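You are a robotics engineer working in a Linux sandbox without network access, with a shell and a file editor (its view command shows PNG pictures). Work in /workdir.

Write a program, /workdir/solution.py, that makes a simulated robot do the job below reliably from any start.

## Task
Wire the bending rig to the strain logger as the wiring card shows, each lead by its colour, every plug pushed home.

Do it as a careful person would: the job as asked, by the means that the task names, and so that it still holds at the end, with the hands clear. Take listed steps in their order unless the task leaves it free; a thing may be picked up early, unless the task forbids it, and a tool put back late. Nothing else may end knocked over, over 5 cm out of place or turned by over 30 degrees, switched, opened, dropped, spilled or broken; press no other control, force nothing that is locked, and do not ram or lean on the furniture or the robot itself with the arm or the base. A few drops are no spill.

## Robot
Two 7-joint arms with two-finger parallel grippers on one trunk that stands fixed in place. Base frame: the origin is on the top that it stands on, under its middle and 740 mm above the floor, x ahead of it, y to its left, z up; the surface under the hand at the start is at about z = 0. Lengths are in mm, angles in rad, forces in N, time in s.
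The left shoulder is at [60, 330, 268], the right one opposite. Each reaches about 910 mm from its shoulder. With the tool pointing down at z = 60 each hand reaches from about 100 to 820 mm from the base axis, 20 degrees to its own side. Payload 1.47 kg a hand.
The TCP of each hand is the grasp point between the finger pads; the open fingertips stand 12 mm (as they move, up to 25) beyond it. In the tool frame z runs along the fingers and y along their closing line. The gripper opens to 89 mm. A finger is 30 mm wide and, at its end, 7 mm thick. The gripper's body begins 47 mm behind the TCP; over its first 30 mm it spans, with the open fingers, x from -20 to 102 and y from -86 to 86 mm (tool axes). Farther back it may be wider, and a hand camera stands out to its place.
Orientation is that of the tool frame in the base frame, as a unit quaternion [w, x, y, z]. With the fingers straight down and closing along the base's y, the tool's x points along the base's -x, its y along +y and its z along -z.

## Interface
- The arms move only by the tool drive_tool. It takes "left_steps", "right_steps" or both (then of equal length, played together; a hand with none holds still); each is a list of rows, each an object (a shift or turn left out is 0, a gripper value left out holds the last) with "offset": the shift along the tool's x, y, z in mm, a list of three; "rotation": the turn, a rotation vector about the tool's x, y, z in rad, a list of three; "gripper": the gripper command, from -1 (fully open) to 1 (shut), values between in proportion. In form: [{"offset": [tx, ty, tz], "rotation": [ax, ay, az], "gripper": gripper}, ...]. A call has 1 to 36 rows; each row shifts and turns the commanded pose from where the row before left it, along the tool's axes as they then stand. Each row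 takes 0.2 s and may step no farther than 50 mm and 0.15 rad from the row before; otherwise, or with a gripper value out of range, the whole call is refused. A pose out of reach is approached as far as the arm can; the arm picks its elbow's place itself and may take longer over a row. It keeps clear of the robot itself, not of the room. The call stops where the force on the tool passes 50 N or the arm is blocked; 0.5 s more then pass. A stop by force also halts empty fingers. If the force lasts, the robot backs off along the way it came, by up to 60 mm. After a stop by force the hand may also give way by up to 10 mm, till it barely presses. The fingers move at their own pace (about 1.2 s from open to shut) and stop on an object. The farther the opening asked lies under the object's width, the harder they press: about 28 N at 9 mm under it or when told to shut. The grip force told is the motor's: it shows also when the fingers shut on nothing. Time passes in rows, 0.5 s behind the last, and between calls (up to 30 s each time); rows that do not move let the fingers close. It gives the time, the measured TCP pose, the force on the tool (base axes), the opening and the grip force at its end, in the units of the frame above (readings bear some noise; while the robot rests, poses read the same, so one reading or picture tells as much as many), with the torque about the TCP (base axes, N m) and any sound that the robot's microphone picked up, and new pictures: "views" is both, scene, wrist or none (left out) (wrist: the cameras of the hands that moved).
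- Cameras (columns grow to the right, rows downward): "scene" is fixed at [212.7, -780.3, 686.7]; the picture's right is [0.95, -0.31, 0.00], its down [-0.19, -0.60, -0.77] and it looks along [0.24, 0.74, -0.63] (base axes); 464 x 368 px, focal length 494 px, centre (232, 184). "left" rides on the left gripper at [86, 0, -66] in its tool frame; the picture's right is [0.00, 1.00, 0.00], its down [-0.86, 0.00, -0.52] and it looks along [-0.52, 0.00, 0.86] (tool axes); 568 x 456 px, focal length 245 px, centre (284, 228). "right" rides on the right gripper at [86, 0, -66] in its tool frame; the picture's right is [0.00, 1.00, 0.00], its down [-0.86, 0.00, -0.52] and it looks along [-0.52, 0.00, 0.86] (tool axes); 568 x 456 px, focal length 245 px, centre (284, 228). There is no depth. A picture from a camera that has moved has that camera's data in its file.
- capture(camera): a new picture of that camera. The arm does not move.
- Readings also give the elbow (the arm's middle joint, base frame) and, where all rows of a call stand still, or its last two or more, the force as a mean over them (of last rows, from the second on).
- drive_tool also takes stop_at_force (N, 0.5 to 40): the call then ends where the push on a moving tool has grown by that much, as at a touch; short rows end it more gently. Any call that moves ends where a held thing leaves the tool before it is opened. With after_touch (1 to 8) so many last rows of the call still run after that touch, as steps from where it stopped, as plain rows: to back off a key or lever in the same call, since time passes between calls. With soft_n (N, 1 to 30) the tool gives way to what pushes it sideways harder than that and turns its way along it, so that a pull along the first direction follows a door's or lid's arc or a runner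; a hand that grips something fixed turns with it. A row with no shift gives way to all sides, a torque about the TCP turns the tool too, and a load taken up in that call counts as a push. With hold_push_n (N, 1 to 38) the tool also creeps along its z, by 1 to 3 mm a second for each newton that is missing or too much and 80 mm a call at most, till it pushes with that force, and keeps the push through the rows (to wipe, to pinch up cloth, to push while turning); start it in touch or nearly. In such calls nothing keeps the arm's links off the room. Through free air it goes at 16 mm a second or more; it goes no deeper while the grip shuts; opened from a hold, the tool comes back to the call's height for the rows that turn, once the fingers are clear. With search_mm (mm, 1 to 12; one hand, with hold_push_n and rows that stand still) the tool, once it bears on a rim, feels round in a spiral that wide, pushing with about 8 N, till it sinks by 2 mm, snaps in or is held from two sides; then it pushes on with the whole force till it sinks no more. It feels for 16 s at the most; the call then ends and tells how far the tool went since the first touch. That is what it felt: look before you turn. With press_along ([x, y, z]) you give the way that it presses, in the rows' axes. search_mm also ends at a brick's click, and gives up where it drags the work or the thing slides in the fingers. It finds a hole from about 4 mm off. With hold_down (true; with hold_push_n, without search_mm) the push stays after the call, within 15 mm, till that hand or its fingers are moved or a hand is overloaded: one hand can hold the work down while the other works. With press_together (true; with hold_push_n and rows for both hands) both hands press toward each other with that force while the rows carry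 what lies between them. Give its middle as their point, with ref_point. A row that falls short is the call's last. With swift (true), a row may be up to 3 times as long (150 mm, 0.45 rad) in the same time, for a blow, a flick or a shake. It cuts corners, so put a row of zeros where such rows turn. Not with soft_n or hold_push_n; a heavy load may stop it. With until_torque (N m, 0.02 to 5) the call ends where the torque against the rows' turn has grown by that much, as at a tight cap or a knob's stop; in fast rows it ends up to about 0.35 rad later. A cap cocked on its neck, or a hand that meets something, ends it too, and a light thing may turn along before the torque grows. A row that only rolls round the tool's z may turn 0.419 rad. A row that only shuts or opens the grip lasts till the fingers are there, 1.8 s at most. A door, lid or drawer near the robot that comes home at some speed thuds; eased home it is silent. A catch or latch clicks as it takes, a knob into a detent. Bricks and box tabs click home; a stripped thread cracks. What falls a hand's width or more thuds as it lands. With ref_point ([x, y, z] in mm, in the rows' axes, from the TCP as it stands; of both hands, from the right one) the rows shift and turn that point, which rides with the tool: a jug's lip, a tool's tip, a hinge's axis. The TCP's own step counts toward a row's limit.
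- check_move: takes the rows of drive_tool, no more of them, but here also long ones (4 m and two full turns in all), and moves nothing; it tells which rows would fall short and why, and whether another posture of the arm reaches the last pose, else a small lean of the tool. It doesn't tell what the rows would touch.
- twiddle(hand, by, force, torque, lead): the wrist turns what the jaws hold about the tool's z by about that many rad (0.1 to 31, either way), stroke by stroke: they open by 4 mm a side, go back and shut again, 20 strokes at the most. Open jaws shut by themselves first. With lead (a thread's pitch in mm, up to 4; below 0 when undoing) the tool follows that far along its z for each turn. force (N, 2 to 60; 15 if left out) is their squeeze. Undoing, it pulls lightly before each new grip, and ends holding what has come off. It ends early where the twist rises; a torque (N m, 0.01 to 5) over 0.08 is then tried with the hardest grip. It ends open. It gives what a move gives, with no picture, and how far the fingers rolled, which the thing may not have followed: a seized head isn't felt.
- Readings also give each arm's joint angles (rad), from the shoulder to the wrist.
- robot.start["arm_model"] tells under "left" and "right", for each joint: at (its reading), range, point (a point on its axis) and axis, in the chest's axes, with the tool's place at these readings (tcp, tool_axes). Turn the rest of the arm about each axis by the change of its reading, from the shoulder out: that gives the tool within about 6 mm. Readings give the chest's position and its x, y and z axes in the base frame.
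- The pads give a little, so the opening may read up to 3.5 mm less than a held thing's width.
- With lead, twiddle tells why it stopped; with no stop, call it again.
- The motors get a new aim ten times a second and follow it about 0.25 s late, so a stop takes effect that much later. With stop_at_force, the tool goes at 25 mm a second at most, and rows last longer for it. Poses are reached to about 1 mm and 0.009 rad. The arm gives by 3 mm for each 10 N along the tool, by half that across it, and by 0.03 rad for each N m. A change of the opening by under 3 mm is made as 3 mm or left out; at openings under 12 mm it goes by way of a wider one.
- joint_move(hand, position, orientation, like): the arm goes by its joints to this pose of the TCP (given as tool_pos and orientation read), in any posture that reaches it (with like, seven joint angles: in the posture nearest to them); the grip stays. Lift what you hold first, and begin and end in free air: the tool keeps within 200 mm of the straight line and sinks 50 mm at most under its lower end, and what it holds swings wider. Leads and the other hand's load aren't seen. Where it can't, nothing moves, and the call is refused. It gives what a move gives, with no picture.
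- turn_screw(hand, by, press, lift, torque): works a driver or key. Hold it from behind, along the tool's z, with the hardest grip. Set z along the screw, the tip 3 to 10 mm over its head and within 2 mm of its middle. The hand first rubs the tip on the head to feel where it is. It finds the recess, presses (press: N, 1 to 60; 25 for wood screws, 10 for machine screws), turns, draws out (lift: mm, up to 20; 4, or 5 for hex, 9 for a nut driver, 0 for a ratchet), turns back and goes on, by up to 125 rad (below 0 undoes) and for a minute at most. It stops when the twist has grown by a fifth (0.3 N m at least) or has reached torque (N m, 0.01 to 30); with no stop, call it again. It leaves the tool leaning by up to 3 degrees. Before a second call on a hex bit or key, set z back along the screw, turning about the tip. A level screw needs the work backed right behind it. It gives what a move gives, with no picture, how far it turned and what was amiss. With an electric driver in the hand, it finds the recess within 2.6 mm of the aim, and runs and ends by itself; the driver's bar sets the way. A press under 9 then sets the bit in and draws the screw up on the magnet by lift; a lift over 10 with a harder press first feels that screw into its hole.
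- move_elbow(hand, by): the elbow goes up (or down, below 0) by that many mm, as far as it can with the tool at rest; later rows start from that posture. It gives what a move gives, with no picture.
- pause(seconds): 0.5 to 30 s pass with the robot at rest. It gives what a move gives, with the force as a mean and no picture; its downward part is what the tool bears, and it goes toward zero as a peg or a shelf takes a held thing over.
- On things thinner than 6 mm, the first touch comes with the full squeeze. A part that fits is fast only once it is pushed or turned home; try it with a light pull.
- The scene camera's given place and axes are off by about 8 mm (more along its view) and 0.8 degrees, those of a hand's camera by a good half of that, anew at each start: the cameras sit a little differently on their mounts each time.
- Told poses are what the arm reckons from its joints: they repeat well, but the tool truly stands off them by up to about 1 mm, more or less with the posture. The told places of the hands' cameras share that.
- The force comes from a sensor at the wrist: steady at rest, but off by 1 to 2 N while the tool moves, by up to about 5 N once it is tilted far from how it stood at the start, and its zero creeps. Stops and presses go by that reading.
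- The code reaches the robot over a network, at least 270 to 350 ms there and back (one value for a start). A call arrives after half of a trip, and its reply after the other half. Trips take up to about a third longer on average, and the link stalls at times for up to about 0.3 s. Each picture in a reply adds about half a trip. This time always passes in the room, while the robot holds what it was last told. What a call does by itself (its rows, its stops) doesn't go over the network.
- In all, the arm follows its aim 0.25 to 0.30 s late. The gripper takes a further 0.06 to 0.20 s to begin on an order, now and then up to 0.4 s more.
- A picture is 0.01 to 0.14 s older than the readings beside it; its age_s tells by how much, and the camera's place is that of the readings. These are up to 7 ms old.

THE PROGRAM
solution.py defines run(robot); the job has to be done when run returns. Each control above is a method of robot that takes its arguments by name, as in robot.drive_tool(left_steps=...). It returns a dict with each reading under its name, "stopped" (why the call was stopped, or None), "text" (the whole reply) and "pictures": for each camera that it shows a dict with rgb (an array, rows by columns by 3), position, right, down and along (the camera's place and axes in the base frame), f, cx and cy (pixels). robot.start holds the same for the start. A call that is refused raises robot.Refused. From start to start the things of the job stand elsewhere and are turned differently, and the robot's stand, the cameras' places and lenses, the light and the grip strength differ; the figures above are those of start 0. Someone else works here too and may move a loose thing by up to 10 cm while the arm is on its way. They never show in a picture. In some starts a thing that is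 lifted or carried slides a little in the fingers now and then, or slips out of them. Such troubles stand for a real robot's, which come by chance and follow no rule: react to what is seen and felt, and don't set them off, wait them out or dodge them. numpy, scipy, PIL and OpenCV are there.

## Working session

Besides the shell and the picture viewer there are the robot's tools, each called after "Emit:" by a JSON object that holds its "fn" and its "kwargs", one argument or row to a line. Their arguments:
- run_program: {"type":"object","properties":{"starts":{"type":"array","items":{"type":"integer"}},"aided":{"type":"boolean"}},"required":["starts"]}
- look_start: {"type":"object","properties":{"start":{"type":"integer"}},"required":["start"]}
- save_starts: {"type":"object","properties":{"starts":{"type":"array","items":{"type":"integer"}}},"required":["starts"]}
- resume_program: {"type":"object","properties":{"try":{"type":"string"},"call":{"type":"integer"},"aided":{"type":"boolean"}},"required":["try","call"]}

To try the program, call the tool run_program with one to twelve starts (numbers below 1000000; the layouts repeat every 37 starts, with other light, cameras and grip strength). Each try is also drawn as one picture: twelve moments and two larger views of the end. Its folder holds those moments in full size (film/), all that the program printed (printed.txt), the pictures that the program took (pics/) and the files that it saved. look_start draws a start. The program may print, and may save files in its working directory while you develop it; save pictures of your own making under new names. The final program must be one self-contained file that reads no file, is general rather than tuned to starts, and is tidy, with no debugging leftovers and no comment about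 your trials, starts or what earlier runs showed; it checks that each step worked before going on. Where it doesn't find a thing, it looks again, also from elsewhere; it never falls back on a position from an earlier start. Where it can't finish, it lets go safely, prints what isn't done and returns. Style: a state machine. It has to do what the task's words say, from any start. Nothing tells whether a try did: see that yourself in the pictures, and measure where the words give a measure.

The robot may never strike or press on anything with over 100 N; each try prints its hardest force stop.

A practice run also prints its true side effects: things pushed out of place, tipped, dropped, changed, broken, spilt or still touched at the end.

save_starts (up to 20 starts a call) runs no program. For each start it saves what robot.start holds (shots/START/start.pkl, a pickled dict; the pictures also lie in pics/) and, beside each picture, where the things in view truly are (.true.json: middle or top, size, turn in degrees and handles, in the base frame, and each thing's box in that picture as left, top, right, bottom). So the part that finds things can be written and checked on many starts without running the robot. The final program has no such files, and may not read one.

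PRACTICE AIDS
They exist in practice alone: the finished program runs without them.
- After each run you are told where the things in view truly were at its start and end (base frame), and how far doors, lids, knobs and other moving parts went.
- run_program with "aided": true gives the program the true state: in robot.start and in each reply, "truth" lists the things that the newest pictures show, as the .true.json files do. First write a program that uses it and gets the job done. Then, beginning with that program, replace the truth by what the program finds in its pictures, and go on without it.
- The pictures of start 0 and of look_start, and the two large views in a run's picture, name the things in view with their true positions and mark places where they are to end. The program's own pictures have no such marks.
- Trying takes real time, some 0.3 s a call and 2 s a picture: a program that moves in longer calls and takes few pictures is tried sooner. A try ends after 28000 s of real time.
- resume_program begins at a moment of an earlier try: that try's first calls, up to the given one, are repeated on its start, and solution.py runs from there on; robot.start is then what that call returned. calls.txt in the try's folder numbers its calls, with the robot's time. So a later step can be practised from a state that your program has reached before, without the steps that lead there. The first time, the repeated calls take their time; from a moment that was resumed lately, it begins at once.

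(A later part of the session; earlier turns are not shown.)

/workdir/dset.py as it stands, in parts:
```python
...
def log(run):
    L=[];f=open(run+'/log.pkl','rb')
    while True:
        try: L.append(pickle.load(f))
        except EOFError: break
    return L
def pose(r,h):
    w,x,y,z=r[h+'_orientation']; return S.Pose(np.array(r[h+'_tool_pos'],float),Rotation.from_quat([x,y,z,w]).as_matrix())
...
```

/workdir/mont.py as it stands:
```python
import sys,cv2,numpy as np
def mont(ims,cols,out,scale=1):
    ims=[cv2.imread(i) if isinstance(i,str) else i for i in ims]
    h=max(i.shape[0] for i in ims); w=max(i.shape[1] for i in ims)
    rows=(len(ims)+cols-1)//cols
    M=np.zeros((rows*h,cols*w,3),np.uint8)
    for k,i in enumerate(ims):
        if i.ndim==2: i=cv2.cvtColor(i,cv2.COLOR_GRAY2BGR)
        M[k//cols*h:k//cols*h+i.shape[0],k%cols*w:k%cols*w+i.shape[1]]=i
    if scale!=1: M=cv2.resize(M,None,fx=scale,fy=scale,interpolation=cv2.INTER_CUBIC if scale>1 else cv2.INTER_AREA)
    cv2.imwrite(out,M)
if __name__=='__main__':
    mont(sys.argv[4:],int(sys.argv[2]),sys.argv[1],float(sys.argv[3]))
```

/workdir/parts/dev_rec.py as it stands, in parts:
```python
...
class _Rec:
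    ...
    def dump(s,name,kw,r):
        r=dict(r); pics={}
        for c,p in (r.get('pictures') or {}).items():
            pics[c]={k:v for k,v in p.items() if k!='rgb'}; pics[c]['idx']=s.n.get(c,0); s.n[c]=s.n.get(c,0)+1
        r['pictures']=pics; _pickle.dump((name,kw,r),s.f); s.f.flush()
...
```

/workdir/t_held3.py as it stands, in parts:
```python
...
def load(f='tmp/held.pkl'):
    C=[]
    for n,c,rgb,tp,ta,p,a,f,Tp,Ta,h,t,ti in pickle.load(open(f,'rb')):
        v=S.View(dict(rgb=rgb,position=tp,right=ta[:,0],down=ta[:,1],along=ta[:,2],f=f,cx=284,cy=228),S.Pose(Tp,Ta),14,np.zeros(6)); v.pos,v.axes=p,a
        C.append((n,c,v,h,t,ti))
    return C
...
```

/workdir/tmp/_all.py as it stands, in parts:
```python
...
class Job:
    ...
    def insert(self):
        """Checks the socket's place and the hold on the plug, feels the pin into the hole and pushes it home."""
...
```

```bash
cd /workdir && cat parts/dev_rec.py build.sh lg.sh pv.py summ.py dset.py; ls runs | tail -30; ls runs/019_start2; nproc; free -g
```

```text
import pickle as _pickle, sys as _sys, time as _time, traceback as _tb
class _Rec:
    def __init__(s, robot):
        s.r=robot; s.Refused=robot.Refused; s.n={}; s.f=open('log.pkl','wb'); s.k=0
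        s.start=robot.start; s.dump('start',{},robot.start); s.truth=robot.start.get('truth')
    def dump(s,name,kw,r):
        r=dict(r); pics={}
        for c,p in (r.get('pictures') or {}).items():
            pics[c]={k:v for k,v in p.items() if k!='rgb'}; pics[c]['idx']=s.n.get(c,0); s.n[c]=s.n.get(c,0)+1
        r['pictures']=pics; _pickle.dump((name,kw,r),s.f); s.f.flush()
    def __getattr__(s,name):
        def f(**kw):
            s.k+=1
            if s.__dict__.get('t',0)>1150: raise SystemError('dev time cap')
            try: r=getattr(s.r,name)(**kw)
            except s.Refused as e:
                s.dump(name,kw,{'refused':str(e)}); trace('REFUSED',name,str(e)[:200]); raise
            s.dump(name,kw,r); s.truth=r.get('truth',s.truth); s.t=r.get('time',s.__dict__.get('t',0))
            if r.get('heard'): trace('heard',r['heard'])
            st=r.get('stopped')
            if st and 'as much as was asked' not in st and 'sank and bears' not in st: trace('STOP',st[:130])
            return r
        return f
_REC=[None]; _OUT=[None]
def trace(*a):
    np.set_printoptions(precision=1,suppress=True,linewidth=200)
    r=_REC[0]
    print('[%d %.0f]'%(r.k,r.__dict__.get('t',0)),*[round(float(v),2) if isinstance(v,(float,np.floating)) else v for v in a],file=_OUT[0],flush=True)
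def dev_save(job):
    _pickle.dump((job.arms.mounts,{h:i.place for h,i in job.bench.instruments.items()}),open('cal.pkl','wb'))
def dev_hold(colour,pose):
    T=[t for t in _REC[0].truth or [] if t['name']==colour+' plug']
    if not T: return ''
    t=min(T,key=lambda t:np.linalg.norm(pose.pos-t['centre']))
    return 'TRUE %s %s'%(pose.to_tool(t['centre'])+[1.5,0,0],t['tilt'])
_run=run
def run(robot):
    _OUT[0]=open('out.txt','w'); _REC[0]=_Rec(robot); t=_time.time()
    try: _run(_REC[0])
    except Exception: trace('CRASH',_tb.format_exc()); print('CRASH',_tb.format_exc()[-300:])
    trace('END real %.0f cpu %.0f'%(_time.time()-t,_time.process_time()))
#!/bin/sh
# dev build: with traces and recorder
cd /workdir; cat parts/[0-9]*.py parts/dev_rec.py > solution.py; python3 -m pyflakes solution.py 2>/dev/null; python3 -c "import solution"
#!/bin/bash
# lg.sh run from to [exclude regex]
awk -F'[][ ]' -v a=$2 -v b=$3 '$2>=a && $2<=b' runs/$1/out.txt | grep -v "PIC survey\|STATE\|  step\|heard snap\|\] fit \|${4:-XXXX}" | sed 's/the readings are from.*//; s/the commanded.*//; s/array//g; s/  */ /g' | cut -c1-${W:-170}
# pv.py run k1 k2 ... : montage of the pictures taken at these calls
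from dset import *
from mont import mont
r='runs/'+sys.argv[1]; ks=[int(a) for a in sys.argv[2:]]; L=log(r); ims=[]
for k in ks:
    for c,p in (L[k][2].get('pictures') or {}).items():
        f=sorted(glob.glob(r+'/pics/*_%s.png'%c),key=lambda s:int(s.split('/')[-1].split('_')[0]))[p['idx']]
        im=(255*(cv2.imread(f)/255)**.75).astype(np.uint8); cv2.putText(im,'%d %s'%(k,c),(4,16),0,.6,(0,255,255),2); ims.append(im)
mont(ims,3 if len(ims)!=4 else 2,'tmp/m.png',.9)
import sys,re,glob,collections
for r in sorted(glob.glob('runs/%s_start*'%sys.argv[1]),key=lambda s:int(s.split('start')[1])):
    L=open(r+'/out.txt').read().split('\n'); c=collections.Counter(); F=[]; last=0
    for l in L:
        m=re.search(r'STATE (\w+)',l)
        if m and m[1] in('SHIFT','PICK','PUT_DOWN','PRESS_HOME','INSPECT','SURVEY'): c[m[1][:5].lower()]+=1
        for k in('SNAG','LOST','REFUSED','judge','elbow','heard pop','thud','passed its limit','CRASH','left the tool','blocked','search False'):
            if k in l: c[k.split()[-1]]+=1
        m=re.search(r'step \S+ \[\s*(\S+)',l)
        if m: last=max(last,-float(m[1]))
        if 'INSERTED' in l: F.append('%d%s'%(last,'' if 'True' in l else '!')); last=0
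    print(r[5:],[l for l in L if 'END real' in l][-1:],' '.join('%s=%d'%x for x in c.items()),'| F',' '.join(F))
import pickle,glob,re,sys,cv2,numpy as np,json
import glob as _g
def load_parts(names=None):
    G={'__name__':'sol'}
    import types
    m=types.ModuleType('sol'); sys.modules['sol']=m
    src=''.join(open(f).read() for f in sorted(_g.glob('/workdir/parts/[0-9]*.py')))
    m.__dict__['trace']=lambda *a:None
    open('/workdir/tmp/_all.py','w').write(src)
    exec(compile(src,'/workdir/tmp/_all.py','exec'),m.__dict__); return m
S=load_parts()
from scipy.spatial.transform import Rotation
def log(run):
    L=[];f=open(run+'/log.pkl','rb')
    while True:
        try: L.append(pickle.load(f))
        except EOFError: break
    return L
def pose(r,h):
    w,x,y,z=r[h+'_orientation']; return S.Pose(np.array(r[h+'_tool_pos'],float),Rotation.from_quat([x,y,z,w]).as_matrix())
def views(run,mounts=None):
    "list of dict(k,hand,view,truth,tag)"
    L=log(run); tags={}
    for l in open(run+'/out.txt'):
        m=re.match(r'\[(\d+) \d+\] PIC (.*?)( left| right|$)',l)
        if m: tags[int(m[1])]=m[2]
    if mounts is None:
        try: mounts=pickle.load(open(run+'/cal.pkl','rb'))[0]
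        except Exception: mounts={h:np.zeros(6) for h in S.HANDS}
    out=[];rd={}
    for k,(n,kw,r) in enumerate(L):
        rd.update(r)
        for c,p in (r.get('pictures') or {}).items():
            if c=='scene': continue
            f=sorted(glob.glob(run+'/pics/*_%s.png'%c),key=lambda s:int(s.split('/')[-1].split('_')[0]))[p['idx']]
            p=dict(p,rgb=cv2.imread(f)[...,::-1])
            out.append(dict(k=k,hand=c,view=S.View(p,pose(rd,c),rd[c+'_finger_gap'],mounts[c]),truth=r.get('truth'),tag=tags.get(k,''),file=f))
    return out
def insts(run):
    pl=pickle.load(open(run+'/cal.pkl','rb'))[1]
    return [S.Instrument('rig',pl['left']),S.Instrument('logger',pl['right'])]
RUNS=['/workdir/runs/010_start%d'%i for i in (1,2,3,5,6,7,12,13,16,19,24,26)]
np.set_printoptions(precision=1,suppress=True,linewidth=200)
010_start16
010_start19
010_start2
010_start24
010_start26
010_start3
010_start5
010_start6
010_start7
011_start0
012_start0
012_start1
012_start12
012_start5
013_start1
014_start5
015_start12
016_start5
017_start5
018_start12
019_start0
019_start1
019_start12
019_start2
019_start3
019_start4
019_start5
019_start6
019_start7
019_start8
cal.pkl
calls.txt
film
film.png
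log.pkl
out.txt
pics
printed.txt
solution.py
2
               total        used        free      shared  buff/cache   available
Mem:               3           0           3           0           0           3
Swap:              0           0           0
```

```bash
cd /workdir && cat > tmp/q.py <<'E'
import sys; sys.path.insert(0,'/workdir')
from dset import *
L=log('runs/019_start2')
for k in range(292,308):
    n,kw,r=L[k]
    print(k,n,{a:(len(b) if isinstance(b,list) else b) for a,b in kw.items()},r.get('time'),r.get('right_tool_pos'),r.get('right_joint angles'),r.get('right_elbow'),r.get('stopped'))
for k in (299,300,301):
    print(k,L[k][2].get('text','')[:900])
E
python3 tmp/q.py; ./lg.sh 019_start2 280 310
```

```text
292 drive_tool {'left_steps': 3} 525.0 [404.8, -282.7, 109.9] [0.735, -0.305, -0.623, 2.693, -0.3, 0.653, -2.887] [44.7, -385.2, 559.8] None
293 drive_tool {'left_steps': 2} 526.7 [404.9, -282.7, 109.9] [0.735, -0.305, -0.623, 2.693, -0.3, 0.653, -2.887] [44.7, -385.2, 559.8] None
294 drive_tool {'left_steps': 3} 528.1 [404.9, -282.7, 109.9] [0.735, -0.305, -0.623, 2.693, -0.3, 0.653, -2.887] [44.7, -385.2, 559.8] None
295 drive_tool {'right_steps': 4, 'stop_at_force': 9.0} 529.7 [405.1, -281.6, 109.7] [0.738, -0.305, -0.625, 2.693, -0.298, 0.653, -2.894] [45.8, -384.0, 559.9] None
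296 capture {'camera': 'right'} None None None None None
297 drive_tool {'right_steps': 7} 532.9 [429.8, -280.3, 59.5] [0.833, -0.028, -0.703, 2.655, -0.052, 0.443, -3.081] [107.1, -329.1, 562.1] None
298 drive_tool {'right_steps': 3, 'hold_push_n': 10, 'search_mm': 6, 'ref_point': 3, 'press_along': 3} 539.5 [447.8, -277.5, 60.5] [-0.288, 0.035, 0.421, 2.58, -0.045, 0.473, -3.077] [122.0, -326.2, 558.9] stopped in row 3 (right hand): it sank and bears again, or is held from two sides; the commanded pose is now the measured one
299 drive_tool {'right_steps': 2} 541.2 [446.9, -277.5, 60.5] [-0.288, 0.031, 0.422, 2.585, -0.044, 0.471, -3.077] [120.9, -325.9, 558.9] None
300 drive_tool {'right_steps': 3} 542.3 [446.8, -277.5, 60.4] [-0.288, 0.031, 0.422, 2.585, -0.044, 0.471, -3.077] [120.9, -325.9, 558.9] None
301 drive_tool {'left_steps': 4} 544.7 [446.8, -277.4, 60.4] [-0.288, 0.031, 0.422, 2.585, -0.044, 0.471, -3.077] [120.9, -325.9, 558.9] None
302 capture {'camera': 'left'} None None None None None
303 drive_tool {'left_steps': 4} 547.7 [446.7, -277.5, 60.4] [-0.288, 0.031, 0.422, 2.585, -0.044, 0.471, -3.077] [120.9, -325.9, 558.9] None
304 drive_tool {'left_steps': 10, 'stop_at_force': 6} 550.6 [446.8, -277.5, 60.4] [-0.288, 0.031, 0.422, 2.585, -0.044, 0.471, -3.077] [120.9, -325.9, 558.9] None
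305 drive_tool {'left_steps': 2} 552.4 [446.8, -277.5, 60.4] [-0.288, 0.031, 0.422, 2.585, -0.044, 0.471, -3.077] [120.9, -325.9, 558.9] None
306 drive_tool {'left_steps': 3} 553.9 [446.8, -277.5, 60.4] [-0.288, 0.031, 0.422, 2.585, -0.044, 0.471, -3.077] [120.9, -325.9, 558.9] None
307 drive_tool {'left_steps': 3} 555.3 [446.8, -277.5, 60.4] [-0.288, 0.031, 0.422, 2.585, -0.044, 0.471, -3.077] [120.9, -325.9, 558.9] None
299 time: 541.2
left_tool_pos: [458.7, 84.8, 109.4]
left_orientation: [0.01, -0.12, 0.993, 0.002]
left_ft_force: [-0.1, 0.7, -0.1]
left_mean force: [-0.14, 0.61, -0.09]
left_wrist_torque: [-0.1, -0.01, -0.01]
left_finger_gap: 27.6
left_finger_force: 0.0
left_joint angles: [-0.492, 0.319, 1.082, 2.211, -0.419, 0.806, -2.039]
left_elbow: [184.1, 343.9, 538.0]
right_tool_pos: [446.9, -277.5, 60.5]
right_orientation: [0.029, -0.053, 0.998, -0.001]
right_ft_force: [-0.1, 0.2, -0.1]
right_mean force: [0.53, 0.14, -0.43]
right_wrist_torque: [-0.02, -0.01, -0.04]
right_finger_gap: 28.3
right_finger_force: 0.0
right_joint angles: [-0.288, 0.031, 0.422, 2.585, -0.044, 0.471, -3.077]
right_elbow: [120.9, -325.9, 558.9]
right joints allow a turn about the tool's z of: [6.109, 0.0]
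chest position: [-0.1, 0.0, 268.2]
chest axes: [[1.0, 0.0, 0.0], [0.0, 1.0, 0.0], [0.0, 0.0, 1.0]]
300 time: 542.3
left_tool_pos: [458.6, 84.7, 109.4]
left_orientation: [0.01, -0.12, 0.993, 0.002]
left_ft_force: [0.0, 0.7, 0.0]
left_wrist_torque: [-0.11, 0.01, 0.0]
left_finger_gap: 27.6
left_finger_force: 0.1
left_joint angles: [-0.492, 0.319, 1.082, 2.211, -0.419, 0.806, -2.039]
left_elbow: [184.1, 343.9, 538.0]
right_tool_pos: [446.8, -277.5, 60.4]
right_orientation: [0.029, -0.053, 0.998, -0.001]
right_ft_force: [0.0, 0.1, -0.1]
right_wrist_torque: [0.0, -0.01, -0.04]
right_finger_gap: 28.3
right_finger_force: 0.0
right_joint angles: [-0.288, 0.031, 0.422, 2.585, -0.044, 0.471, -3.077]
right_elbow: [120.9, -325.9, 558.9]
right hand out of reach, approached as far as the arm can: row 1 (row 1: joint 7 at its end (1 is at the shoulder); short by 15.0 mm and 0.0 rad)
right joints allow a turn about the tool's z of: [6.109, 0.0]
chest position: [-0.1, 0.0, 268.2]
chest axes: [[1.0, 0.0, 0.
301 time: 544.7
left_tool_pos: [465.4, 87.4, 139.8]
left_orientation: [0.0, -0.121, 0.993, 0.0]
left_ft_force: [-0.4, 0.2, -0.1]
left_wrist_torque: [-0.03, -0.05, 0.0]
left_finger_gap: 69.6
left_finger_force: 0.3
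left_joint angles: [-0.557, 0.278, 1.143, 2.155, -0.325, 0.895, -2.121]
left_elbow: [171.1, 343.1, 544.1]
right_tool_pos: [446.8, -277.4, 60.4]
right_orientation: [0.029, -0.053, 0.998, -0.001]
right_ft_force: [-0.1, 0.1, -0.4]
right_wrist_torque: [0.0, -0.02, -0.04]
right_finger_gap: 28.3
right_finger_force: 0.1
right_joint angles: [-0.288, 0.031, 0.422, 2.585, -0.044, 0.471, -3.077]
right_elbow: [120.9, -325.9, 558.9]
left joints allow a turn about the tool's z of: [1.396, -5.236]
chest position: [-0.1, 0.0, 268.2]
chest axes: [[1.0, 0.0, 0.0], [0.0, 1.0, 0.0], [0.0, 0.0, 1.0]]
[280 504] PIC held white left track True [-0.5 -0.1 0. ] hold [-8. 0. 23.5] seen [-7.5 0.3 23.7] 1.93 0.49 gap 13.9 TRUE [-8.3 0.2 23.9] 90
[282 510] search True [8. 0.2 0.8] [-0.9 0.2 -0.3]
[292 525] INSERTED white left False [ 0.3 -0.9 -3.2]
[296 530] PIC held white right track True [ 0.2 -0. 0. ] hold [-6.6 -0. 20.5] seen [-6.7 0.3 20.2] 3.81 0.53 gap 13.7 TRUE [-7.1 -0.5 20.3] 90
[298 540] search True [12.3 -0. 0.5] [ 0.7 0.4 -1.4]
[298 540] INSERTED white right True [ 0.7 0.4 -1.4]
[302 545] PIC press white left 3.5
[305 552] boot gap 8.4 [-0.4 0.6 -0.1]
```

```bash
cd /workdir && python3 summ.py 019; W=150 ./lg.sh 019_start3 40 900 'seen\|seat\|PIC close\|gap \|INSERTED.*True\|search True\|PIC inspect' | head -150
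```

```text
019_start0 ['[438 915] END real 1333 cpu 41'] surve=13 shift=5 pick=7 SNAG=1 put_d=1 inspe=1 | F 12 0 11 17 0 17 18 13 17 14 18 10
019_start1 ['[424 828] END real 1310 cpu 34'] surve=12 shift=5 pick=6 inspe=1 | F 17 25 11 19 13 13 0 19 0 0 12 21
019_start2 ['[787 1152] END real 1515 cpu 86'] surve=30 shift=19 pick=6 press=1 inspe=5 judge=32 put_d=2 CRASH=1 | F 25 0 28! 0 29
019_start3 ['[567 1151] END real 1660 cpu 43'] surve=12 elbow=6 shift=5 pick=7 False=3 press=6 inspe=2 judge=16 limit=1 CRASH=1 | F 19 18 16 22 30! 18! 0 18 19 21 15 17!
019_start4 ['[638 1153] END real 1609 cpu 71'] surve=34 shift=13 pick=19 limit=20 press=1 tool=1 SNAG=2 CRASH=1 | F 20 0 6! 0
019_start5 ['[475 977] END real 1589 cpu 39'] surve=14 shift=7 pick=6 press=2 inspe=1 | F 29! 14 28! 0 19 17 14 0 9 0 17 0
019_start6 ['[568 1157] END real 1799 cpu 46'] surve=20 shift=9 pick=11 press=1 tool=1 limit=1 put_d=5 elbow=2 CRASH=1 | F 17 24! 15 24 10 21 0 25 19
019_start7 ['[541 1154] END real 1785 cpu 57'] surve=19 pick=10 shift=8 tool=1 put_d=3 press=1 elbow=6 CRASH=1 | F 19 19 22 25! 16 0 0 21 0 13 0
019_start8 ['[359 729] END real 1145 cpu 29'] surve=10 shift=3 elbow=4 pick=6 limit=1 False=1 inspe=1 | F 18 0 0 14 0 14 0 11 16 20 19 14
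019_start12 ['[432 893] END real 1459 cpu 36'] surve=13 shift=5 pick=7 inspe=1 | F 17 25 16 17 17 0 0 19 12 12 11 13
[50 70] cal right 7 31 0.06 [-0.8 2.4 0.4 -0.1 0.1 0.2] [404.8 -52.9 -11.7]
[52 74] PIC card 0.04
[54 77] PIC card 0.04
[54 77] wiring [('g', 0), ('g', 1), ('r', 1), ('r', 0), ('y', 2), ('y', 3), ('b', 3), ('b', 2), ('w', 4), ('w', 5), ('o', 5), ('o', 4)] None
[59 88] elbow right [-89.2, -529.1, 432.1]
[60 91] elbow right [-102.1, -360.8, 516.0]
[62 91] choose yellow left ('left', 23, 0.46) 79.35
[62 91] choose yellow right None 31.47
[64 91] shift options yellow right [('ends', 'right', 1.76), ('cord', 'right', 2.54)]
[68 107] down yellow right ends cost 1.39 touched True off [1.6 0.1 1.4] [-0.1 0.2 1. ] z 7.0
[70 110] shift by [-63.6 63.6 0. ] from [ 346.9 -163.8 35.7]
[82 132] choose yellow left ('left', 26, 0.0) 79.91
[83 132] choose yellow right ('right', 26, 0.0) 107.44
[87 146] down yellow left barrel cost 0.0 touched True off [ 0.8 0. -0.3] [0.2 0. 0.4] z 7.0
[92 156] down yellow right barrel cost 0.0 touched True off [ 0.4 0.9 -0.4] [0. 0.1 0.6] z 7.0
[126 228] choose green left None 58.28
[127 228] shift options green left [('ends', 'left', 1.43), None]
[131 242] down green left ends cost 1.3 touched True off [ 0.2 -1.1 0.9] [-0.5 -0.1 1.9] z 7.0
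[133 246] shift by [-39. -67.5 0. ] from [369.5 255.8 36. ]
[145 267] choose green left ('left', 23, 0.1) 101.19
[145 267] choose green right None 121.59
[147 267] shift options green right [('ends', 'right', 1.43), ('cord', 'left', 2.4)]
[151 282] down green right ends cost 1.1 touched True off [0.7 0.6 0.5] [-0.1 -0.5 1.7] z 7.0
[153 285] shift by [-21.2 -21.2 0. ] from [ 368.4 -323.1 35.8]
[165 305] choose green left ('left', 23, 0.1) 101.32
[166 305] choose green right ('right', 26, 0.0) 146.15
[170 318] down green left barrel cost 0.0 touched True off [-0.1 0.7 3.2] [0. 0.1 1.7] z 7.0
[175 329] down green right barrel cost 0.0 touched True off [-0.1 0. -0.4] [0.2 0. 0.6] z 7.0
[210 421] choose white left ('left', 23, 1.36) 109.5
[211 421] choose white right ('right', 23, 0.1) 66.51
[215 436] down white left barrel cost 1.01 touched False off [0.4 0.1 1.1] [ 0.2 -0.1 0.8] z 14.54
[226 452] choose white left ('left', 26, 0.0) 81.41
[227 452] choose white right ('right', 23, 0.1) 65.73
[231 467] down white left barrel cost 0.0 touched False off [ 0. 0.3 -4.3] [ 0.3 -0.1 0.2] z 11.92
[236 479] down white right barrel cost 0.1 touched False off [ 0.7 -0.9 -2. ] [-1. -0.4 3.1] z 9.31
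[242 512] search False [13.7 -3.6 -7.9] [-6.6 -3.8 3.5]
[251 526] INSERTED white left False [-9.5 -2.3 6.6]
[257 554] search False [ 7.2 3.7 -4.1] [-6.9 -1.5 -3.5]
[264 565] INSERTED white right False [-7.5 -1.3 -3.6]
[268 570] PIC press white left None
[274 578] judge red left 2 []
[280 586] judge blue left 2 []
[284 591] judge white left 2 []
[289 599] judge orange left 2 []
[297 614] judge red right 2 []
[301 620] judge blue right 2 []
[307 628] judge orange right 2 []
[311 633] judge white right 2 [np.float64(-0.2500000000000207)]
[313 636] PIC press white right -1.0
[320 648] PIC press white right None
[326 656] judge red left 2 []
[332 665] judge blue left 2 []
[336 670] judge white left 2 []
[340 675] judge orange left 2 []
[348 688] judge red right 2 []
[352 693] judge blue right 2 []
[358 701] judge orange right 2 []
[362 706] judge white right 2 [np.float64(-0.4999999999999976)]
[364 709] PIC press white right -1.0
[371 722] PIC press white right -1.0
[381 741] elbow right [-74.0, -556.1, 408.1]
[382 744] elbow right [-104.0, -386.8, 510.1]
[384 744] choose blue left ('left', 26, 0.0) 171.32
[385 744] choose blue right ('right', 26, 0.0) 134.9
[389 756] down blue left barrel cost 0.0 touched True off [ 0.4 0. -0.3] [ 0.2 -0.4 1.4] z 7.0
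[394 767] down blue right barrel cost 0.0 touched True off [ 0.5 0. -0.4] [ 0. -0.2 0.7] z 7.0
[400 791] STOP stopped in row 3 (left hand): the force on the tool passed its limit at 64 N (
[400 791] search False [20.5 -0.1 -3.6] [ 1.8 0. -7.2]
[422 835] choose orange left None 219.22
[424 835] shift options orange left [('ends', 'left', 1.36), ('cord', 'left', 2.14)]
[428 849] down orange left ends cost 1.36 touched True off [ 0.2 -0.3 0.6] [ 0.4 -0.1 1.5] z 7.0
[430 852] shift by [51. 88.3 0. ] from [219. 289.7 35.5]
[442 876] choose orange left ('left', 26, 0.0) 164.7
[443 876] choose orange right ('right', 26, 0.0) 204.74
[447 890] down orange left barrel cost 0.0 touched True off [ 0.9 0.6 -0.1] [ 0.4 -0.1 0.9] z 7.0
[452 900] down orange right barrel cost 0.0 touched True off [-0.1 -1.3 -0.4] [0.2 0. 0.5] z 7.0
[488 987] elbow right [-89.9, -525.0, 436.2]
[489 989] elbow right [-100.9, -360.8, 516.9]
[490 989] choose red left None 254.14
[499 989] shift options red left [('ends', 'left', 1.36), None]
[503 1005] down red left ends cost 1.36 touched True off [0.6 0.2 0.8] [ 0.5 -0.2 0.7] z 7.0
[505 1008] shift by [ 75.3 -20.2 0. ] from [183.3 444.5 35.2]
[517 1032] choose red left ('left', 26, 0.0) 177.62
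[518 1032] choose red right ('right', 26, 0.0) 221.19
[522 1046] down red left barrel cost 0.0 touched True off [ 0.2 -0. -0.1] [ 0.4 0.4 -0.2] z 7.0
[527 1056] down red right barrel cost 0.0 touched True off [ 0.3 0.9 -0.2] [ 0. 0.2 -0.1] z 7.0
[555 1131] INSERTED red right False [-2.6 0.5 -0.8]
[559 1137] PIC press red right 3.25
[567 1151] CRASH Traceback (most recent call last):
[567 1151] END real 1660 cpu 43
```

```bash
cd /workdir && W=210 ./lg.sh 019_start3 205 266 ; W=210 ./lg.sh 019_start3 395 412; python3 pv.py 019_start3 213 229 234 240 255 268
```

```text
[209 421] seen red [(177, 445, 90, 84), (179, -82, -89, 83)]
[209 421] seen blue [(258, 355, 88, 82), (250, -172, -91, 80)]
[209 421] seen white [(321, 321, 87, 71), (308, -203, -91, 83)]
[209 421] seen orange [(212, 291, 85, 86), (176, -235, -94, 85)]
[210 421] choose white left ('left', 23, 1.36) 109.5
[211 421] choose white right ('right', 23, 0.1) 66.51
[213 428] PIC close white left [(([0.2, 6.8]), 0, 63)]
[215 436] down white left barrel cost 1.01 touched False off [0.4 0.1 1.1] [ 0.2 -0.1 0.8] z 14.54
[217 439] gap 2.9 [-0.9 -0.6 7.2] 38.0
[225 452] seen red [(177, 446, 90, 85), (179, -83, -89, 84)]
[225 452] seen blue [(258, 356, 89, 83), (250, -172, -91, 81)]
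[225 452] seen white [(349, 322, 78, 78), (309, -202, -91, 82)]
[225 452] seen orange [(212, 292, 86, 87), (176, -234, -94, 86)]
[226 452] choose white left ('left', 26, 0.0) 81.41
[227 452] choose white right ('right', 23, 0.1) 65.73
[229 459] PIC close white left [(([0.8, 5.5]), 0, 66)]
[231 467] down white left barrel cost 0.0 touched False off [ 0. 0.3 -4.3] [ 0.3 -0.1 0.2] z 11.92
[233 470] gap 13.9 [0.3 0.1 0.2] 28.7
[234 470] PIC close white right [(([-0.4, -4.3]), -3, 64)]
[236 479] down white right barrel cost 0.1 touched False off [ 0.7 -0.9 -2. ] [-1. -0.4 3.1] z 9.31
[238 482] gap 13.9 [ 0.8 -0.1 3.4] 28.4
[240 491] PIC held white left track True [ 0.2 -0. 0. ] hold [-5.6 -0. 15.9] seen [-5.2 0.4 16.5] 6.65 0.42 gap 13.9 TRUE [-6.6 -0.3 20. ] 109
[242 512] search False [13.7 -3.6 -7.9] [-6.6 -3.8 3.5]
[251 526] INSERTED white left False [-9.5 -2.3 6.6]
[255 532] PIC held white right track True [0.7 0. 0. ] hold [-5.3 0. 18.3] seen [-4.9 -0.2 17.9] 4.81 0.45 gap 13.9 TRUE [-5.4 0.3 20.9] 109
[257 554] search False [ 7.2 3.7 -4.1] [-6.9 -1.5 -3.5]
[264 565] INSERTED white right False [-7.5 -1.3 -3.6]
[396 770] gap 13.7 [-0.1 0.1 0.2] 26.9
[398 781] PIC held blue left track True [-0.1 0. 0. ] hold [-7.2 0. 20.7] seen [-7. 0.3 21.4] 1.97 0.55 gap 13.7 TRUE [-6.6 0.3 20.5] 90
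[400 791] STOP stopped in row 3 (left hand): the force on the tool passed its limit at 64 N (
[400 791] search False [20.5 -0.1 -3.6] [ 1.8 0. -7.2]
[400 791] INSERTED blue left True [ 1.8 0. -7.2]
[405 799] PIC held blue right track True [ 0.1 -0.1 0. ] hold [-7.1 -0. 20.4] seen [-7.2 0.1 20.3] 3.96 0.56 gap 13.7 TRUE [-8.3 0. 20.5] 90
[407 812] search True [ 7.7 -0.3 -0.3] [-0.9 0.7 -0.4]
```

View /workdir/tmp/m.png

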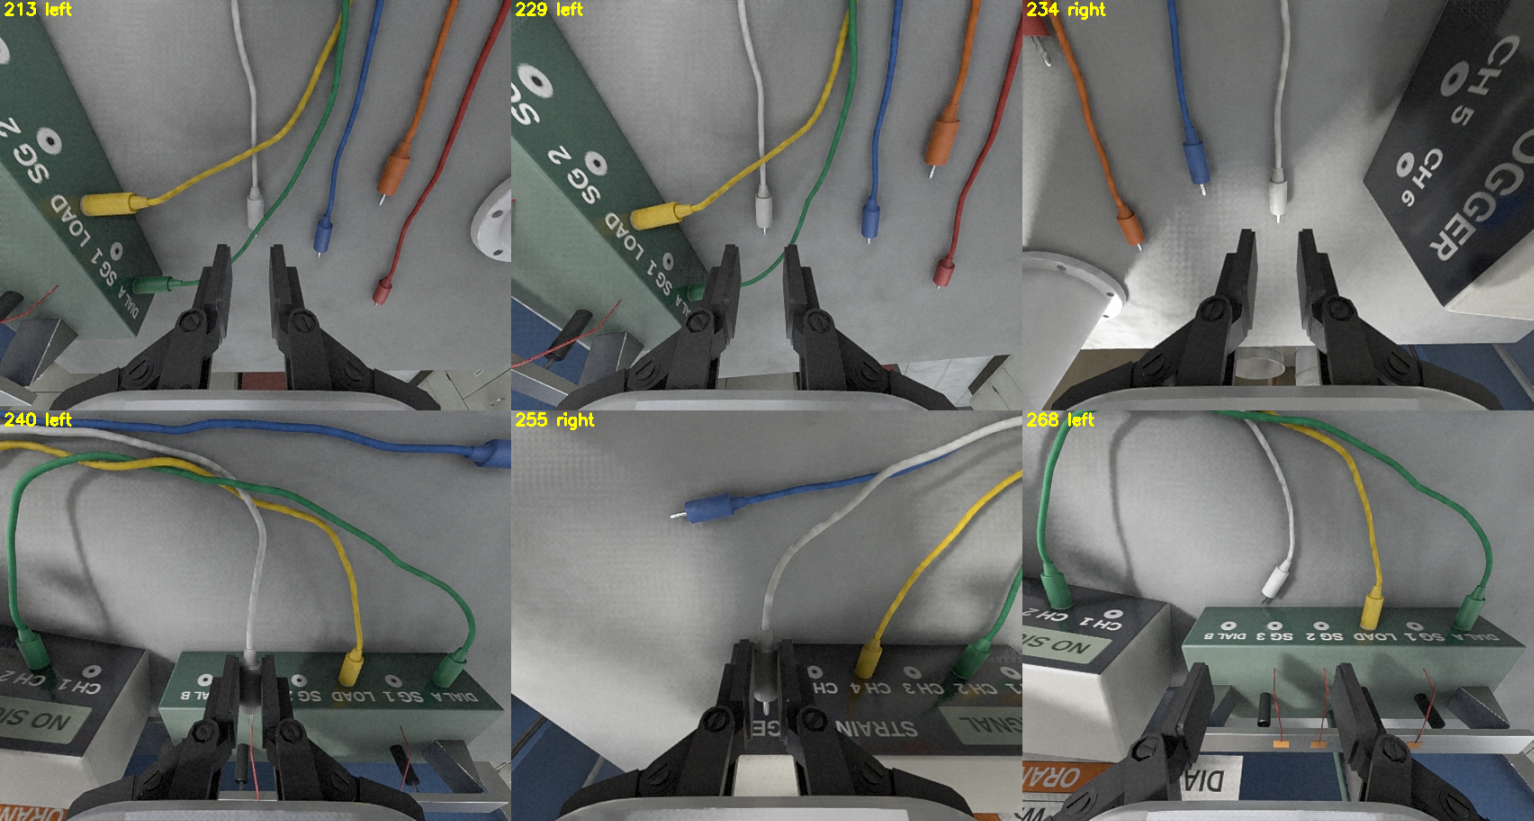

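```bash
cd /workdir && cat > tmp/q.py <<'E'
import sys; sys.path.insert(0,'/workdir')
from dset import *
import re
for s in (0,1,2,3,4,5,6,7,8,12):
    run='runs/019_start%d'%s
    L=log(run)
    for l in open(run+'/out.txt'):
        m=re.match(r'\[(\d+) \d+\] down (\w+) (\w+) (\w+).* z (\S+)',l)
        if not m or m[4]=='cord': continue
        k=int(m[1]); p=pose(L[k][2],m[3])
        kk=k
        while not L[kk][2].get('truth'): kk-=1
        T=[t for t in L[kk][2]['truth'] if t['name']==m[2]+' plug']
        t=min(T,key=lambda t:np.linalg.norm(p.pos-t['centre'])) if T else None
        if float(m[5])!=7.0 or (t and t['centre'][2]>9): print(s,k,m[2],m[3],m[4],'est z',m[5],'lean %.0f'%np.degrees(p.lean),t and (t['centre'],t['tilt']))
E
python3 tmp/q.py;  W=150 ./lg.sh 019_start6 55 900 'seen\|seat\|PIC close\|gap \|INSERTED.*True\|search True\|PIC inspect\|choose.*, 0.[01])\|down.*barrel cost 0.[01] touched True'
```

```text
0 169 white right barrel est z 11.26 lean -16 ([339.0, -404.0, 7.0], 90)
3 215 white left barrel est z 14.54 lean -0 ([321.0, 325.0, 7.0], 90)
3 231 white left barrel est z 11.92 lean -15 ([349.0, 324.0, 7.0], 90)
3 236 white right barrel est z 9.31 lean -15 ([309.0, -204.0, 7.0], 90)
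4 416 blue right barrel est z 14.53 lean -19 ([305.0, -295.0, 7.0], 90)
[60 80] shift options yellow right [('ends', 'right', 1.56), None]
[64 95] down yellow right ends cost 1.36 touched True off [-0.3 0. 0.2] [0.4 1.1 1.7] z 7.0
[66 99] shift by [-75. 129.9 0. ] from [ 357.5 -379.2 34.7]
[78 123] choose white right None 19.68
[79 123] shift options white right [None, ('cord', 'right', 2.62)]
[82 135] down white right cord cost 2.62 touched True off [-0. 0.3 2.6] [-0.3 0.2 1.7] z 7.0
[91 147] choose white right None 19.38
[92 147] shift options white right [None, ('cord', 'right', 2.7)]
[95 160] down white right cord cost 2.7 touched True off [ 1.1 -0.1 0. ] [-0.2 0.4 0.7] z 7.0
[97 162] shift by [-95. 164.5 0. ] from [324.4 -58.7 26.2]
[112 191] choose white right ('right', 23, 0.59) 77.51
[121 213] down white right barrel cost 0.19 touched True off [0.4 0.6 2.8] [0. 0.6 0.6] z 7.0
[151 291] INSERTED white right False [-2.2 -0.8 -2.7]
[155 296] PIC press white right 3.0
[172 324] choose yellow left None 27.17
[173 324] shift options yellow left [('ends', 'left', 1.36), None]
[177 336] down yellow left ends cost 1.36 touched True off [ 0.2 -0.2 0.8] [ 0.3 -0.3 1.4] z 7.0
[179 339] shift by [ 0. 102. 0.] from [372.9 197.6 35. ]
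[190 360] choose yellow left None 97.55
[191 360] shift options yellow left [('ends', 'left', 1.0), None]
[195 373] down yellow left ends cost 1.0 touched True off [1. 0.1 0.9] [ 0.3 -0.7 1.1] z 7.0
[197 376] shift by [-26. 15. 0.] from [379.4 303.4 36.3]
[249 488] choose blue left ('left', 23, 0.7) 76.21
[250 488] choose blue right ('right', 23, 0.71) 122.81
[254 500] down blue left barrel cost 0.7 touched True off [ 0.2 -0.8 2.3] [ 1.5 -0.4 3.2] z 7.0
[256 503] STOP stopped in row 1 (left hand): the held thing left the tool; 
[259 506] STOP stopped in row 6 (left hand): the force on the tool passed its limit at 50 N (
[259 506] down blue right barrel cost 0.5 touched True off [ 0.1 0.5 50.7] [0.2 0.3 0.1] z 7.0
[270 522] choose blue left ('left', 23, 0.3) 62.43
[271 522] choose blue right ('right', 23, 2.4) 122.03
[273 522] shift options blue right [('ends', 'right', 1.51), ('cord', 'right', 2.46)]
[277 536] down blue right ends cost 1.0 touched True off [0.3 0.6 0.6] [-0.1 0.6 1.3] z 7.0
[279 539] shift by [-38.2 38.2 0. ] from [ 295.4 -464.8 35.7]
[290 558] choose blue left None 54.58
[292 558] shift options blue left [('ends', 'left', 2.64), ('cord', 'left', 2.1)]
[295 570] down blue left cord cost 2.1 touched True off [-0.1 0.2 0.2] [ 0.2 -0.8 0.2] z 7.0
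[297 573] shift by [-60.6 -35. 0. ] from [355.8 28.6 26.2]
[309 592] choose blue left ('left', 23, 1.04) 123.64
[310 592] choose blue right ('right', 26, 0.61) 164.15
[314 605] down blue left barrel cost 0.46 touched True off [ 0.9 -0.1 3.3] [ 1.1 -0.4 2. ] z 7.0
[392 770] choose orange right None 188.44
[394 770] shift options orange right [('ends', 'right', 2.17), ('cord', 'right', 2.38)]
[398 783] down orange right ends cost 1.36 touched True off [ 0.4 -0.5 1.1] [-0.4 0.6 1.6] z 7.0
[400 786] shift by [ 46.7 -46.7 0. ] from [ 217.3 -373.1 35.4]
[447 894] elbow left [-89.9, 525.1, 435.1]
[448 896] elbow left [-106.1, 393.8, 507.1]
[527 1074] choose red right None 222.52
[536 1074] shift options red right [('ends', 'right', 1.92), ('cord', 'right', 2.66)]
[540 1091] down red right ends cost 1.72 touched True off [0.8 0.5 0.7] [-0.7 0.3 1.7] z 7.0
[542 1094] shift by [ 75.3 -20.2 0. ] from [ 189.4 -400.7 33.6]
[568 1157] CRASH Traceback (most recent call last):
[568 1157] END real 1799 cpu 46
```

```bash
cd /workdir && grep -n -B3 "STATE PUT_DOWN" runs/019_start{6,7,0}/out.txt | sed 's/runs.019_//; s/out.txt//; s/array//g; s/  */ /g' | cut -c1-200 | grep -v "STATE INSERT\|^--"; W=200 ./lg.sh 019_start6 250 262
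```

```text
start6/-375-[426 846] PIC held orange left track True [-0.8 -2.1 0. ] hold [-7.1 0. 20.6] seen [-7. 0.7 20.9] 3.5 0.48 gap 14.0 
start6/-376-[426 846] fit orange -9.72
start6/:377:[426 846] STATE PUT_DOWN
start6/-409-[459 919] PIC held orange left track True [-0.8 -0.3 0. ] hold [-7.3 0. 20.6] seen [-6.6 0.9 21.2] 4.26 0.49 gap 13.6 
start6/-410-[459 919] fit orange -10.39
start6/:411:[459 919] STATE PUT_DOWN
start6/-428-[478 964] PIC held orange left track True [0.5 0.4 0. ] hold [-7.4 0. 20.5] seen [-7.2 0.7 20.9] 3.8 0.49 gap 13.6 
start6/-429-[478 964] fit orange -9.89
start6/:430:[478 964] STATE PUT_DOWN
start6/-447-[497 1008] PIC held orange left track True [-0.3 -0.1 0. ] hold [-6.8 0. 20.5] seen [-6.7 0.9 20.9] 4.33 0.49 gap 13.6 
start6/-448-[497 1008] fit orange -10.18
start6/:449:[497 1008] STATE PUT_DOWN
start6/-466-[516 1052] PIC held orange left track True [-0.1 -0.2 0. ] hold [-7.6 0. 20.6] seen [-7.3 0.8 21. ] 3.27 0.49 gap 13.6 
start6/-467-[516 1052] fit orange -10.13
start6/:468:[516 1052] STATE PUT_DOWN
start7/-261-[298 588] PIC held white right track True [0.3 0.2 0. ] hold [-7.8 0. 20.7] seen [-5.8 0.9 22.5] -9.63 0.57 gap 13.9 TRUE [-6.8 -0.2 20.8] 90
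start7/-262-[298 588] fit white -6.42
start7/:263:[298 588] STATE PUT_DOWN
start7/-460-[505 1071] PIC held orange left track True [0.5 0.8 0. ] hold [-7.7 0. 21.2] seen [-7.6 0.1 21. ] 4.66 0.55 gap 13.6 
start7/-461-[505 1071] fit orange -10.28
start7/:462:[505 1071] STATE PUT_DOWN
start7/-487-[532 1132] PIC held orange left track True [-0.5 -0.5 0. ] hold [-5.6 -0. 23.8] seen [-5.3 0.1 24. ] 4.45 0.52 gap 13.9 
start7/-488-[532 1132] fit orange -11.01
start7/:489:[532 1132] STATE PUT_DOWN
start0/-146-[186 368] search True [ 3. -0. -4.7] [-0.5 -1.2 1.5]
start0/-147-[187 370] STATE CARRY
start0/-148-[188 372] SNAG [([-3.5, -0.3, 3.8])] [([ 394.7, -270. , 54.6])]
start0/:149:[190 374] STATE PUT_DOWN
[250 488] choose blue right ('right', 23, 0.71) 122.81
[252 493] PIC close blue left [(([-0.1, 0.8]), 1, 81)]
[254 500] down blue left barrel cost 0.7 touched True off [ 0.2 -0.8 2.3] [ 1.5 -0.4 3.2] z 7.0
[256 503] STOP stopped in row 1 (left hand): the held thing left the tool; 
[256 503] gap 14.0 [ 2.1 -0.8 0.8] 29.6
[257 503] PIC close blue right [(([-0.5, 0.5]), 1, 83)]
[259 506] STOP stopped in row 6 (left hand): the force on the tool passed its limit at 50 N (
[259 506] down blue right barrel cost 0.5 touched True off [ 0.1 0.5 50.7] [0.2 0.3 0.1] z 7.0
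```

```bash
cd /workdir && W=150 ./lg.sh 019_start7 55 900 'seen\|seat\|PIC close\|gap \|INSERTED.*True\|search True\|PIC inspect\|choose.*, 0.[01])\|down.*barrel cost 0.[01] touched True'
```

```text
[60 82] choose yellow left None 16.94
[60 82] shift options yellow left [None, None]
[69 98] choose yellow left None 17.01
[69 98] shift options yellow left [None, None]
[69 98] choose yellow right None 82.64
[70 98] shift options yellow right [('ends', 'right', 1.0), None]
[74 113] down yellow right ends cost 1.0 touched True off [0.3 0.5 1. ] [0.1 0.5 0.9] z 7.0
[76 116] shift by [-98.7 -57. 0. ] from [ 397.3 -320. 36.3]
[87 139] choose yellow left None 39.14
[88 139] shift options yellow left [('ends', 'left', 1.76), None]
[92 154] down yellow left ends cost 1.66 touched True off [ 0.2 -0.5 0.8] [-0.1 -0.4 1.5] z 7.0
[94 157] shift by [-78. 0. 0.] from [450.4 123.8 34.3]
[150 285] choose white left None 52.28
[151 285] shift options white left [('ends', 'left', 1.66), None]
[155 300] down white left ends cost 1.66 touched True off [ 0.1 -0.5 0.9] [-0.4 -0.7 1.4] z 7.0
[157 303] shift by [-75.3 20.2 0. ] from [485.7 413.1 34.3]
[169 324] choose white right None 71.89
[171 324] shift options white right [('ends', 'right', 1.91), ('cord', 'right', 2.58)]
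[175 339] down white right ends cost 1.61 touched True off [ 0.3 -0.1 0.7] [-0.1 -0.3 1.2] z 7.0
[177 342] shift by [-26. -15. 0.] from [370.4 -83.9 36.3]
[190 362] choose white right ('right', 26, 1.01) 96.95
[199 385] down white right barrel cost 0.71 touched True off [ 0.5 1. 10.6] [ 0.8 -0.7 1.3] z 7.0
[211 402] choose white right ('right', 26, 3.21) 97.63
[213 402] shift options white right [('ends', 'right', 1.81), ('cord', 'right', 2.1)]
[217 417] down white right ends cost 1.81 touched True off [ 1. -0.4 2.1] [ 0.1 -0.1 0.5] z 7.0
[219 423] STOP stopped in row 2 (right hand): the held thing left the tool; 
[229 436] choose white right ('right', 20, 3.51) 89.53
[231 436] shift options white right [('ends', 'right', 4.11), ('cord', 'right', 2.66)]
[235 454] down white right cord cost 2.66 touched True off [-0. -0.5 0.8] [-0.3 -0.6 -0.3] z 7.0
[237 457] shift by [-106.1 -106.1 0. ] from [415.7 120.9 26.9]
[248 482] choose white left None 42.16
[250 482] shift options white left [('ends', 'right', 2.36), ('cord', 'left', 2.38)]
[255 502] down white right ends cost 2.36 touched True off [-0.9 -0.1 1.1] [-0.2 -0.7 0.5] z 7.0
[257 505] shift by [-86.9 -23.3 0. ] from [445.5 280.1 35.9]
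[328 656] INSERTED white right False [-1.3 1.5 -4.3]
[332 662] PIC press white right 7.25
[352 693] choose green right ('right', 26, 1.32) 175.04
[361 718] down green right barrel cost 0.23 touched True off [ 0.1 -0.5 -0.1] [ 0. -0.6 -0.7] z 7.0
[385 796] elbow right [-74.9, -556.1, 407.0]
[386 799] elbow right [-85.0, -295.0, 526.0]
[428 894] choose red left ('left', 23, 0.4) 218.1
[466 982] choose orange right None 275.35
[472 982] shift options orange right [('ends', 'right', 2.02), ('cord', 'right', 2.26)]
[476 999] down orange right ends cost 2.02 touched True off [0.2 0. 2. ] [-0.7 -0.4 -0.7] z 7.0
[478 1002] shift by [ 0. 138. 0.] from [ 176.7 -275.5 32. ]
[488 1028] elbow right [-70.9, -560.0, 404.0]
[489 1030] elbow right [-101.1, -361.0, 517.1]
[521 1108] elbow right [-89.9, -530.1, 429.9]
[522 1111] elbow right [-105.9, -386.0, 507.9]
[524 1111] choose orange left ('left', 23, 0.3) 75.31
[541 1154] CRASH Traceback (most recent call last):
[541 1154] END real 1785 cpu 57
```

```bash
cd /workdir && ls shots | tr '\n' ' '; ls shots/3 shots/3/pics; python3 - <<'E'
import json,glob
for f in glob.glob('shots/3/pics/*true.json'):
    T=json.load(open(f)); print(f,type(T),len(T)); print(str(T)[:700])
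E
```

```text
0 1 10 11 12 13 14 15 16 17 18 19 2 20 21 22 23 24 25 26 3 4 5 6 7 8 9 shots/3:
pics
start.pkl

shots/3/pics:
000_left.json
000_left.png
000_left.true.json
000_right.json
000_right.png
000_right.true.json
000_scene.json
000_scene.png
000_scene.true.json
shots/3/pics/000_scene.true.json <class 'dict'> 2
{'time_s': 0.0, 'things': [{'name': 'green lead', 'centre': [371.0, -7.0, 3.0], 'corners': [[369.0, -247.0, 7.0], [369.0, -247.0, 7.0], [373.0, 233.0, 7.0], [373.0, 233.0, 7.0]], 'top_z': 8.0, 'box': [212, 150, 266, 304]}, {'name': 'green plug', 'centre': [373.0, 258.0, 7.0], 'size': [14.0, 14.0, 54.0], 'yaw': -1.0, 'tilt': 90, 'foot_top_z': [0.0, 14.0], 'box': [207, 139, 214, 152]}, {'name': 'green plug', 'centre': [368.0, -272.0, 7.0], 'size': [14.0, 14.0, 54.0], 'yaw': -1.0, 'tilt': 90, 'foot_top_z': [0.0, 14.0], 'box': [263, 304, 276, 332]}, {'name': 'red lead', 'centre': [178.0, 181.0, 3.0], 'corners': [[180.0, -59.0, 7.0], [180.0, -59.0, 7.0], [178.0, 421.0, 7.0], [178.0, 421.0, 7.0]],
shots/3/pics/000_right.true.json <class 'dict'> 2
{'time_s': 0.0, 'things': [{'name': 'green lead', 'centre': [371.0, -7.0, 3.0], 'corners': [[369.0, -247.0, 7.0], [369.0, -247.0, 7.0], [373.0, 233.0, 7.0], [373.0, 233.0, 7.0]], 'top_z': 8.0, 'box': [112, 66, 469, 80]}, {'name': 'green plug', 'centre': [373.0, 258.0, 7.0], 'size': [14.0, 14.0, 54.0], 'yaw': -1.0, 'tilt': 90, 'foot_top_z': [0.0, 14.0], 'box': [467, 69, 508, 81]}, {'name': 'green plug', 'centre': [368.0, -272.0, 7.0], 'size': [14.0, 14.0, 54.0], 'yaw': -1.0, 'tilt': 90, 'foot_top_z': [0.0, 14.0], 'box': [72, 66, 115, 78]}, {'name': 'red lead', 'centre': [178.0, 181.0, 3.0], 'corners': [[180.0, -59.0, 7.0], [180.0, -59.0, 7.0], [178.0, 421.0, 7.0], [178.0, 421.0, 7.0]], 'top_z
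shots/3/pics/000_left.true.json <class 'dict'> 2
{'time_s': 0.0, 'things': [{'name': 'green lead', 'centre': [371.0, -7.0, 3.0], 'corners': [[369.0, -247.0, 7.0], [369.0, -247.0, 7.0], [373.0, 233.0, 7.0], [373.0, 233.0, 7.0]], 'top_z': 8.0, 'box': [0, 152, 158, 162]}, {'name': 'green plug', 'centre': [373.0, 258.0, 7.0], 'size': [14.0, 14.0, 54.0], 'yaw': -1.0, 'tilt': 90, 'foot_top_z': [0.0, 14.0], 'box': [158, 155, 192, 164]}, {'name': 'green plug', 'centre': [368.0, -272.0, 7.0], 'size': [14.0, 14.0, 54.0], 'yaw': -1.0, 'tilt': 90, 'foot_top_z': [0.0, 14.0]}, {'name': 'red lead', 'centre': [178.0, 181.0, 3.0], 'corners': [[180.0, -59.0, 7.0], [180.0, -59.0, 7.0], [178.0, 421.0, 7.0], [178.0, 421.0, 7.0]], 'top_z': 8.0, 'box': [4, 0, 22
```

```bash
cd /workdir && cat > tmp/lay.py <<'E'
import json,glob,numpy as np,cv2,pickle
COL={'red':(0,0,220),'orange':(0,130,255),'yellow':(0,200,220),'green':(0,160,0),'blue':(220,60,0),'white':(150,150,150)}
out={}
tiles=[]
names=set()
for s in range(27):
    things=[]
    for f in glob.glob('shots/%d/pics/*true.json'%s):
        for t in json.load(open(f))['things']:
            if not any(u['name']==t['name'] and u['centre']==t['centre'] for u in things): things.append(t)
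    out[s]=things
    names|={t['name'] for t in things}
pickle.dump(out,open('tmp/layouts.pkl','wb'))
print(names)
for t in out[3]:
    if 'plug' not in t['name'] and 'lead' not in t['name']: print(t)
print([ (s,sum('rig' in t['name'] or 'logger' in t['name'] for t in out[s]),sum(' plug' in t['name'] for t in out[s])) for s in out])
E
python3 tmp/lay.py
```

```text
{'yellow plug', 'yellow lead', 'white plug', 'orange plug', 'green lead', 'red lead', 'white lead', 'orange lead', 'blue plug', 'red plug', 'green plug', 'blue lead'}
[(0, 0, 10), (1, 0, 10), (2, 0, 10), (3, 0, 10), (4, 0, 10), (5, 0, 10), (6, 0, 10), (7, 0, 10), (8, 0, 10), (9, 0, 10), (10, 0, 10), (11, 0, 10), (12, 0, 10), (13, 0, 10), (14, 0, 10), (15, 0, 10), (16, 0, 10), (17, 0, 10), (18, 0, 10), (19, 0, 10), (20, 0, 10), (21, 0, 10), (22, 0, 10), (23, 0, 10), (24, 0, 10), (25, 0, 10), (26, 0, 10)]
```

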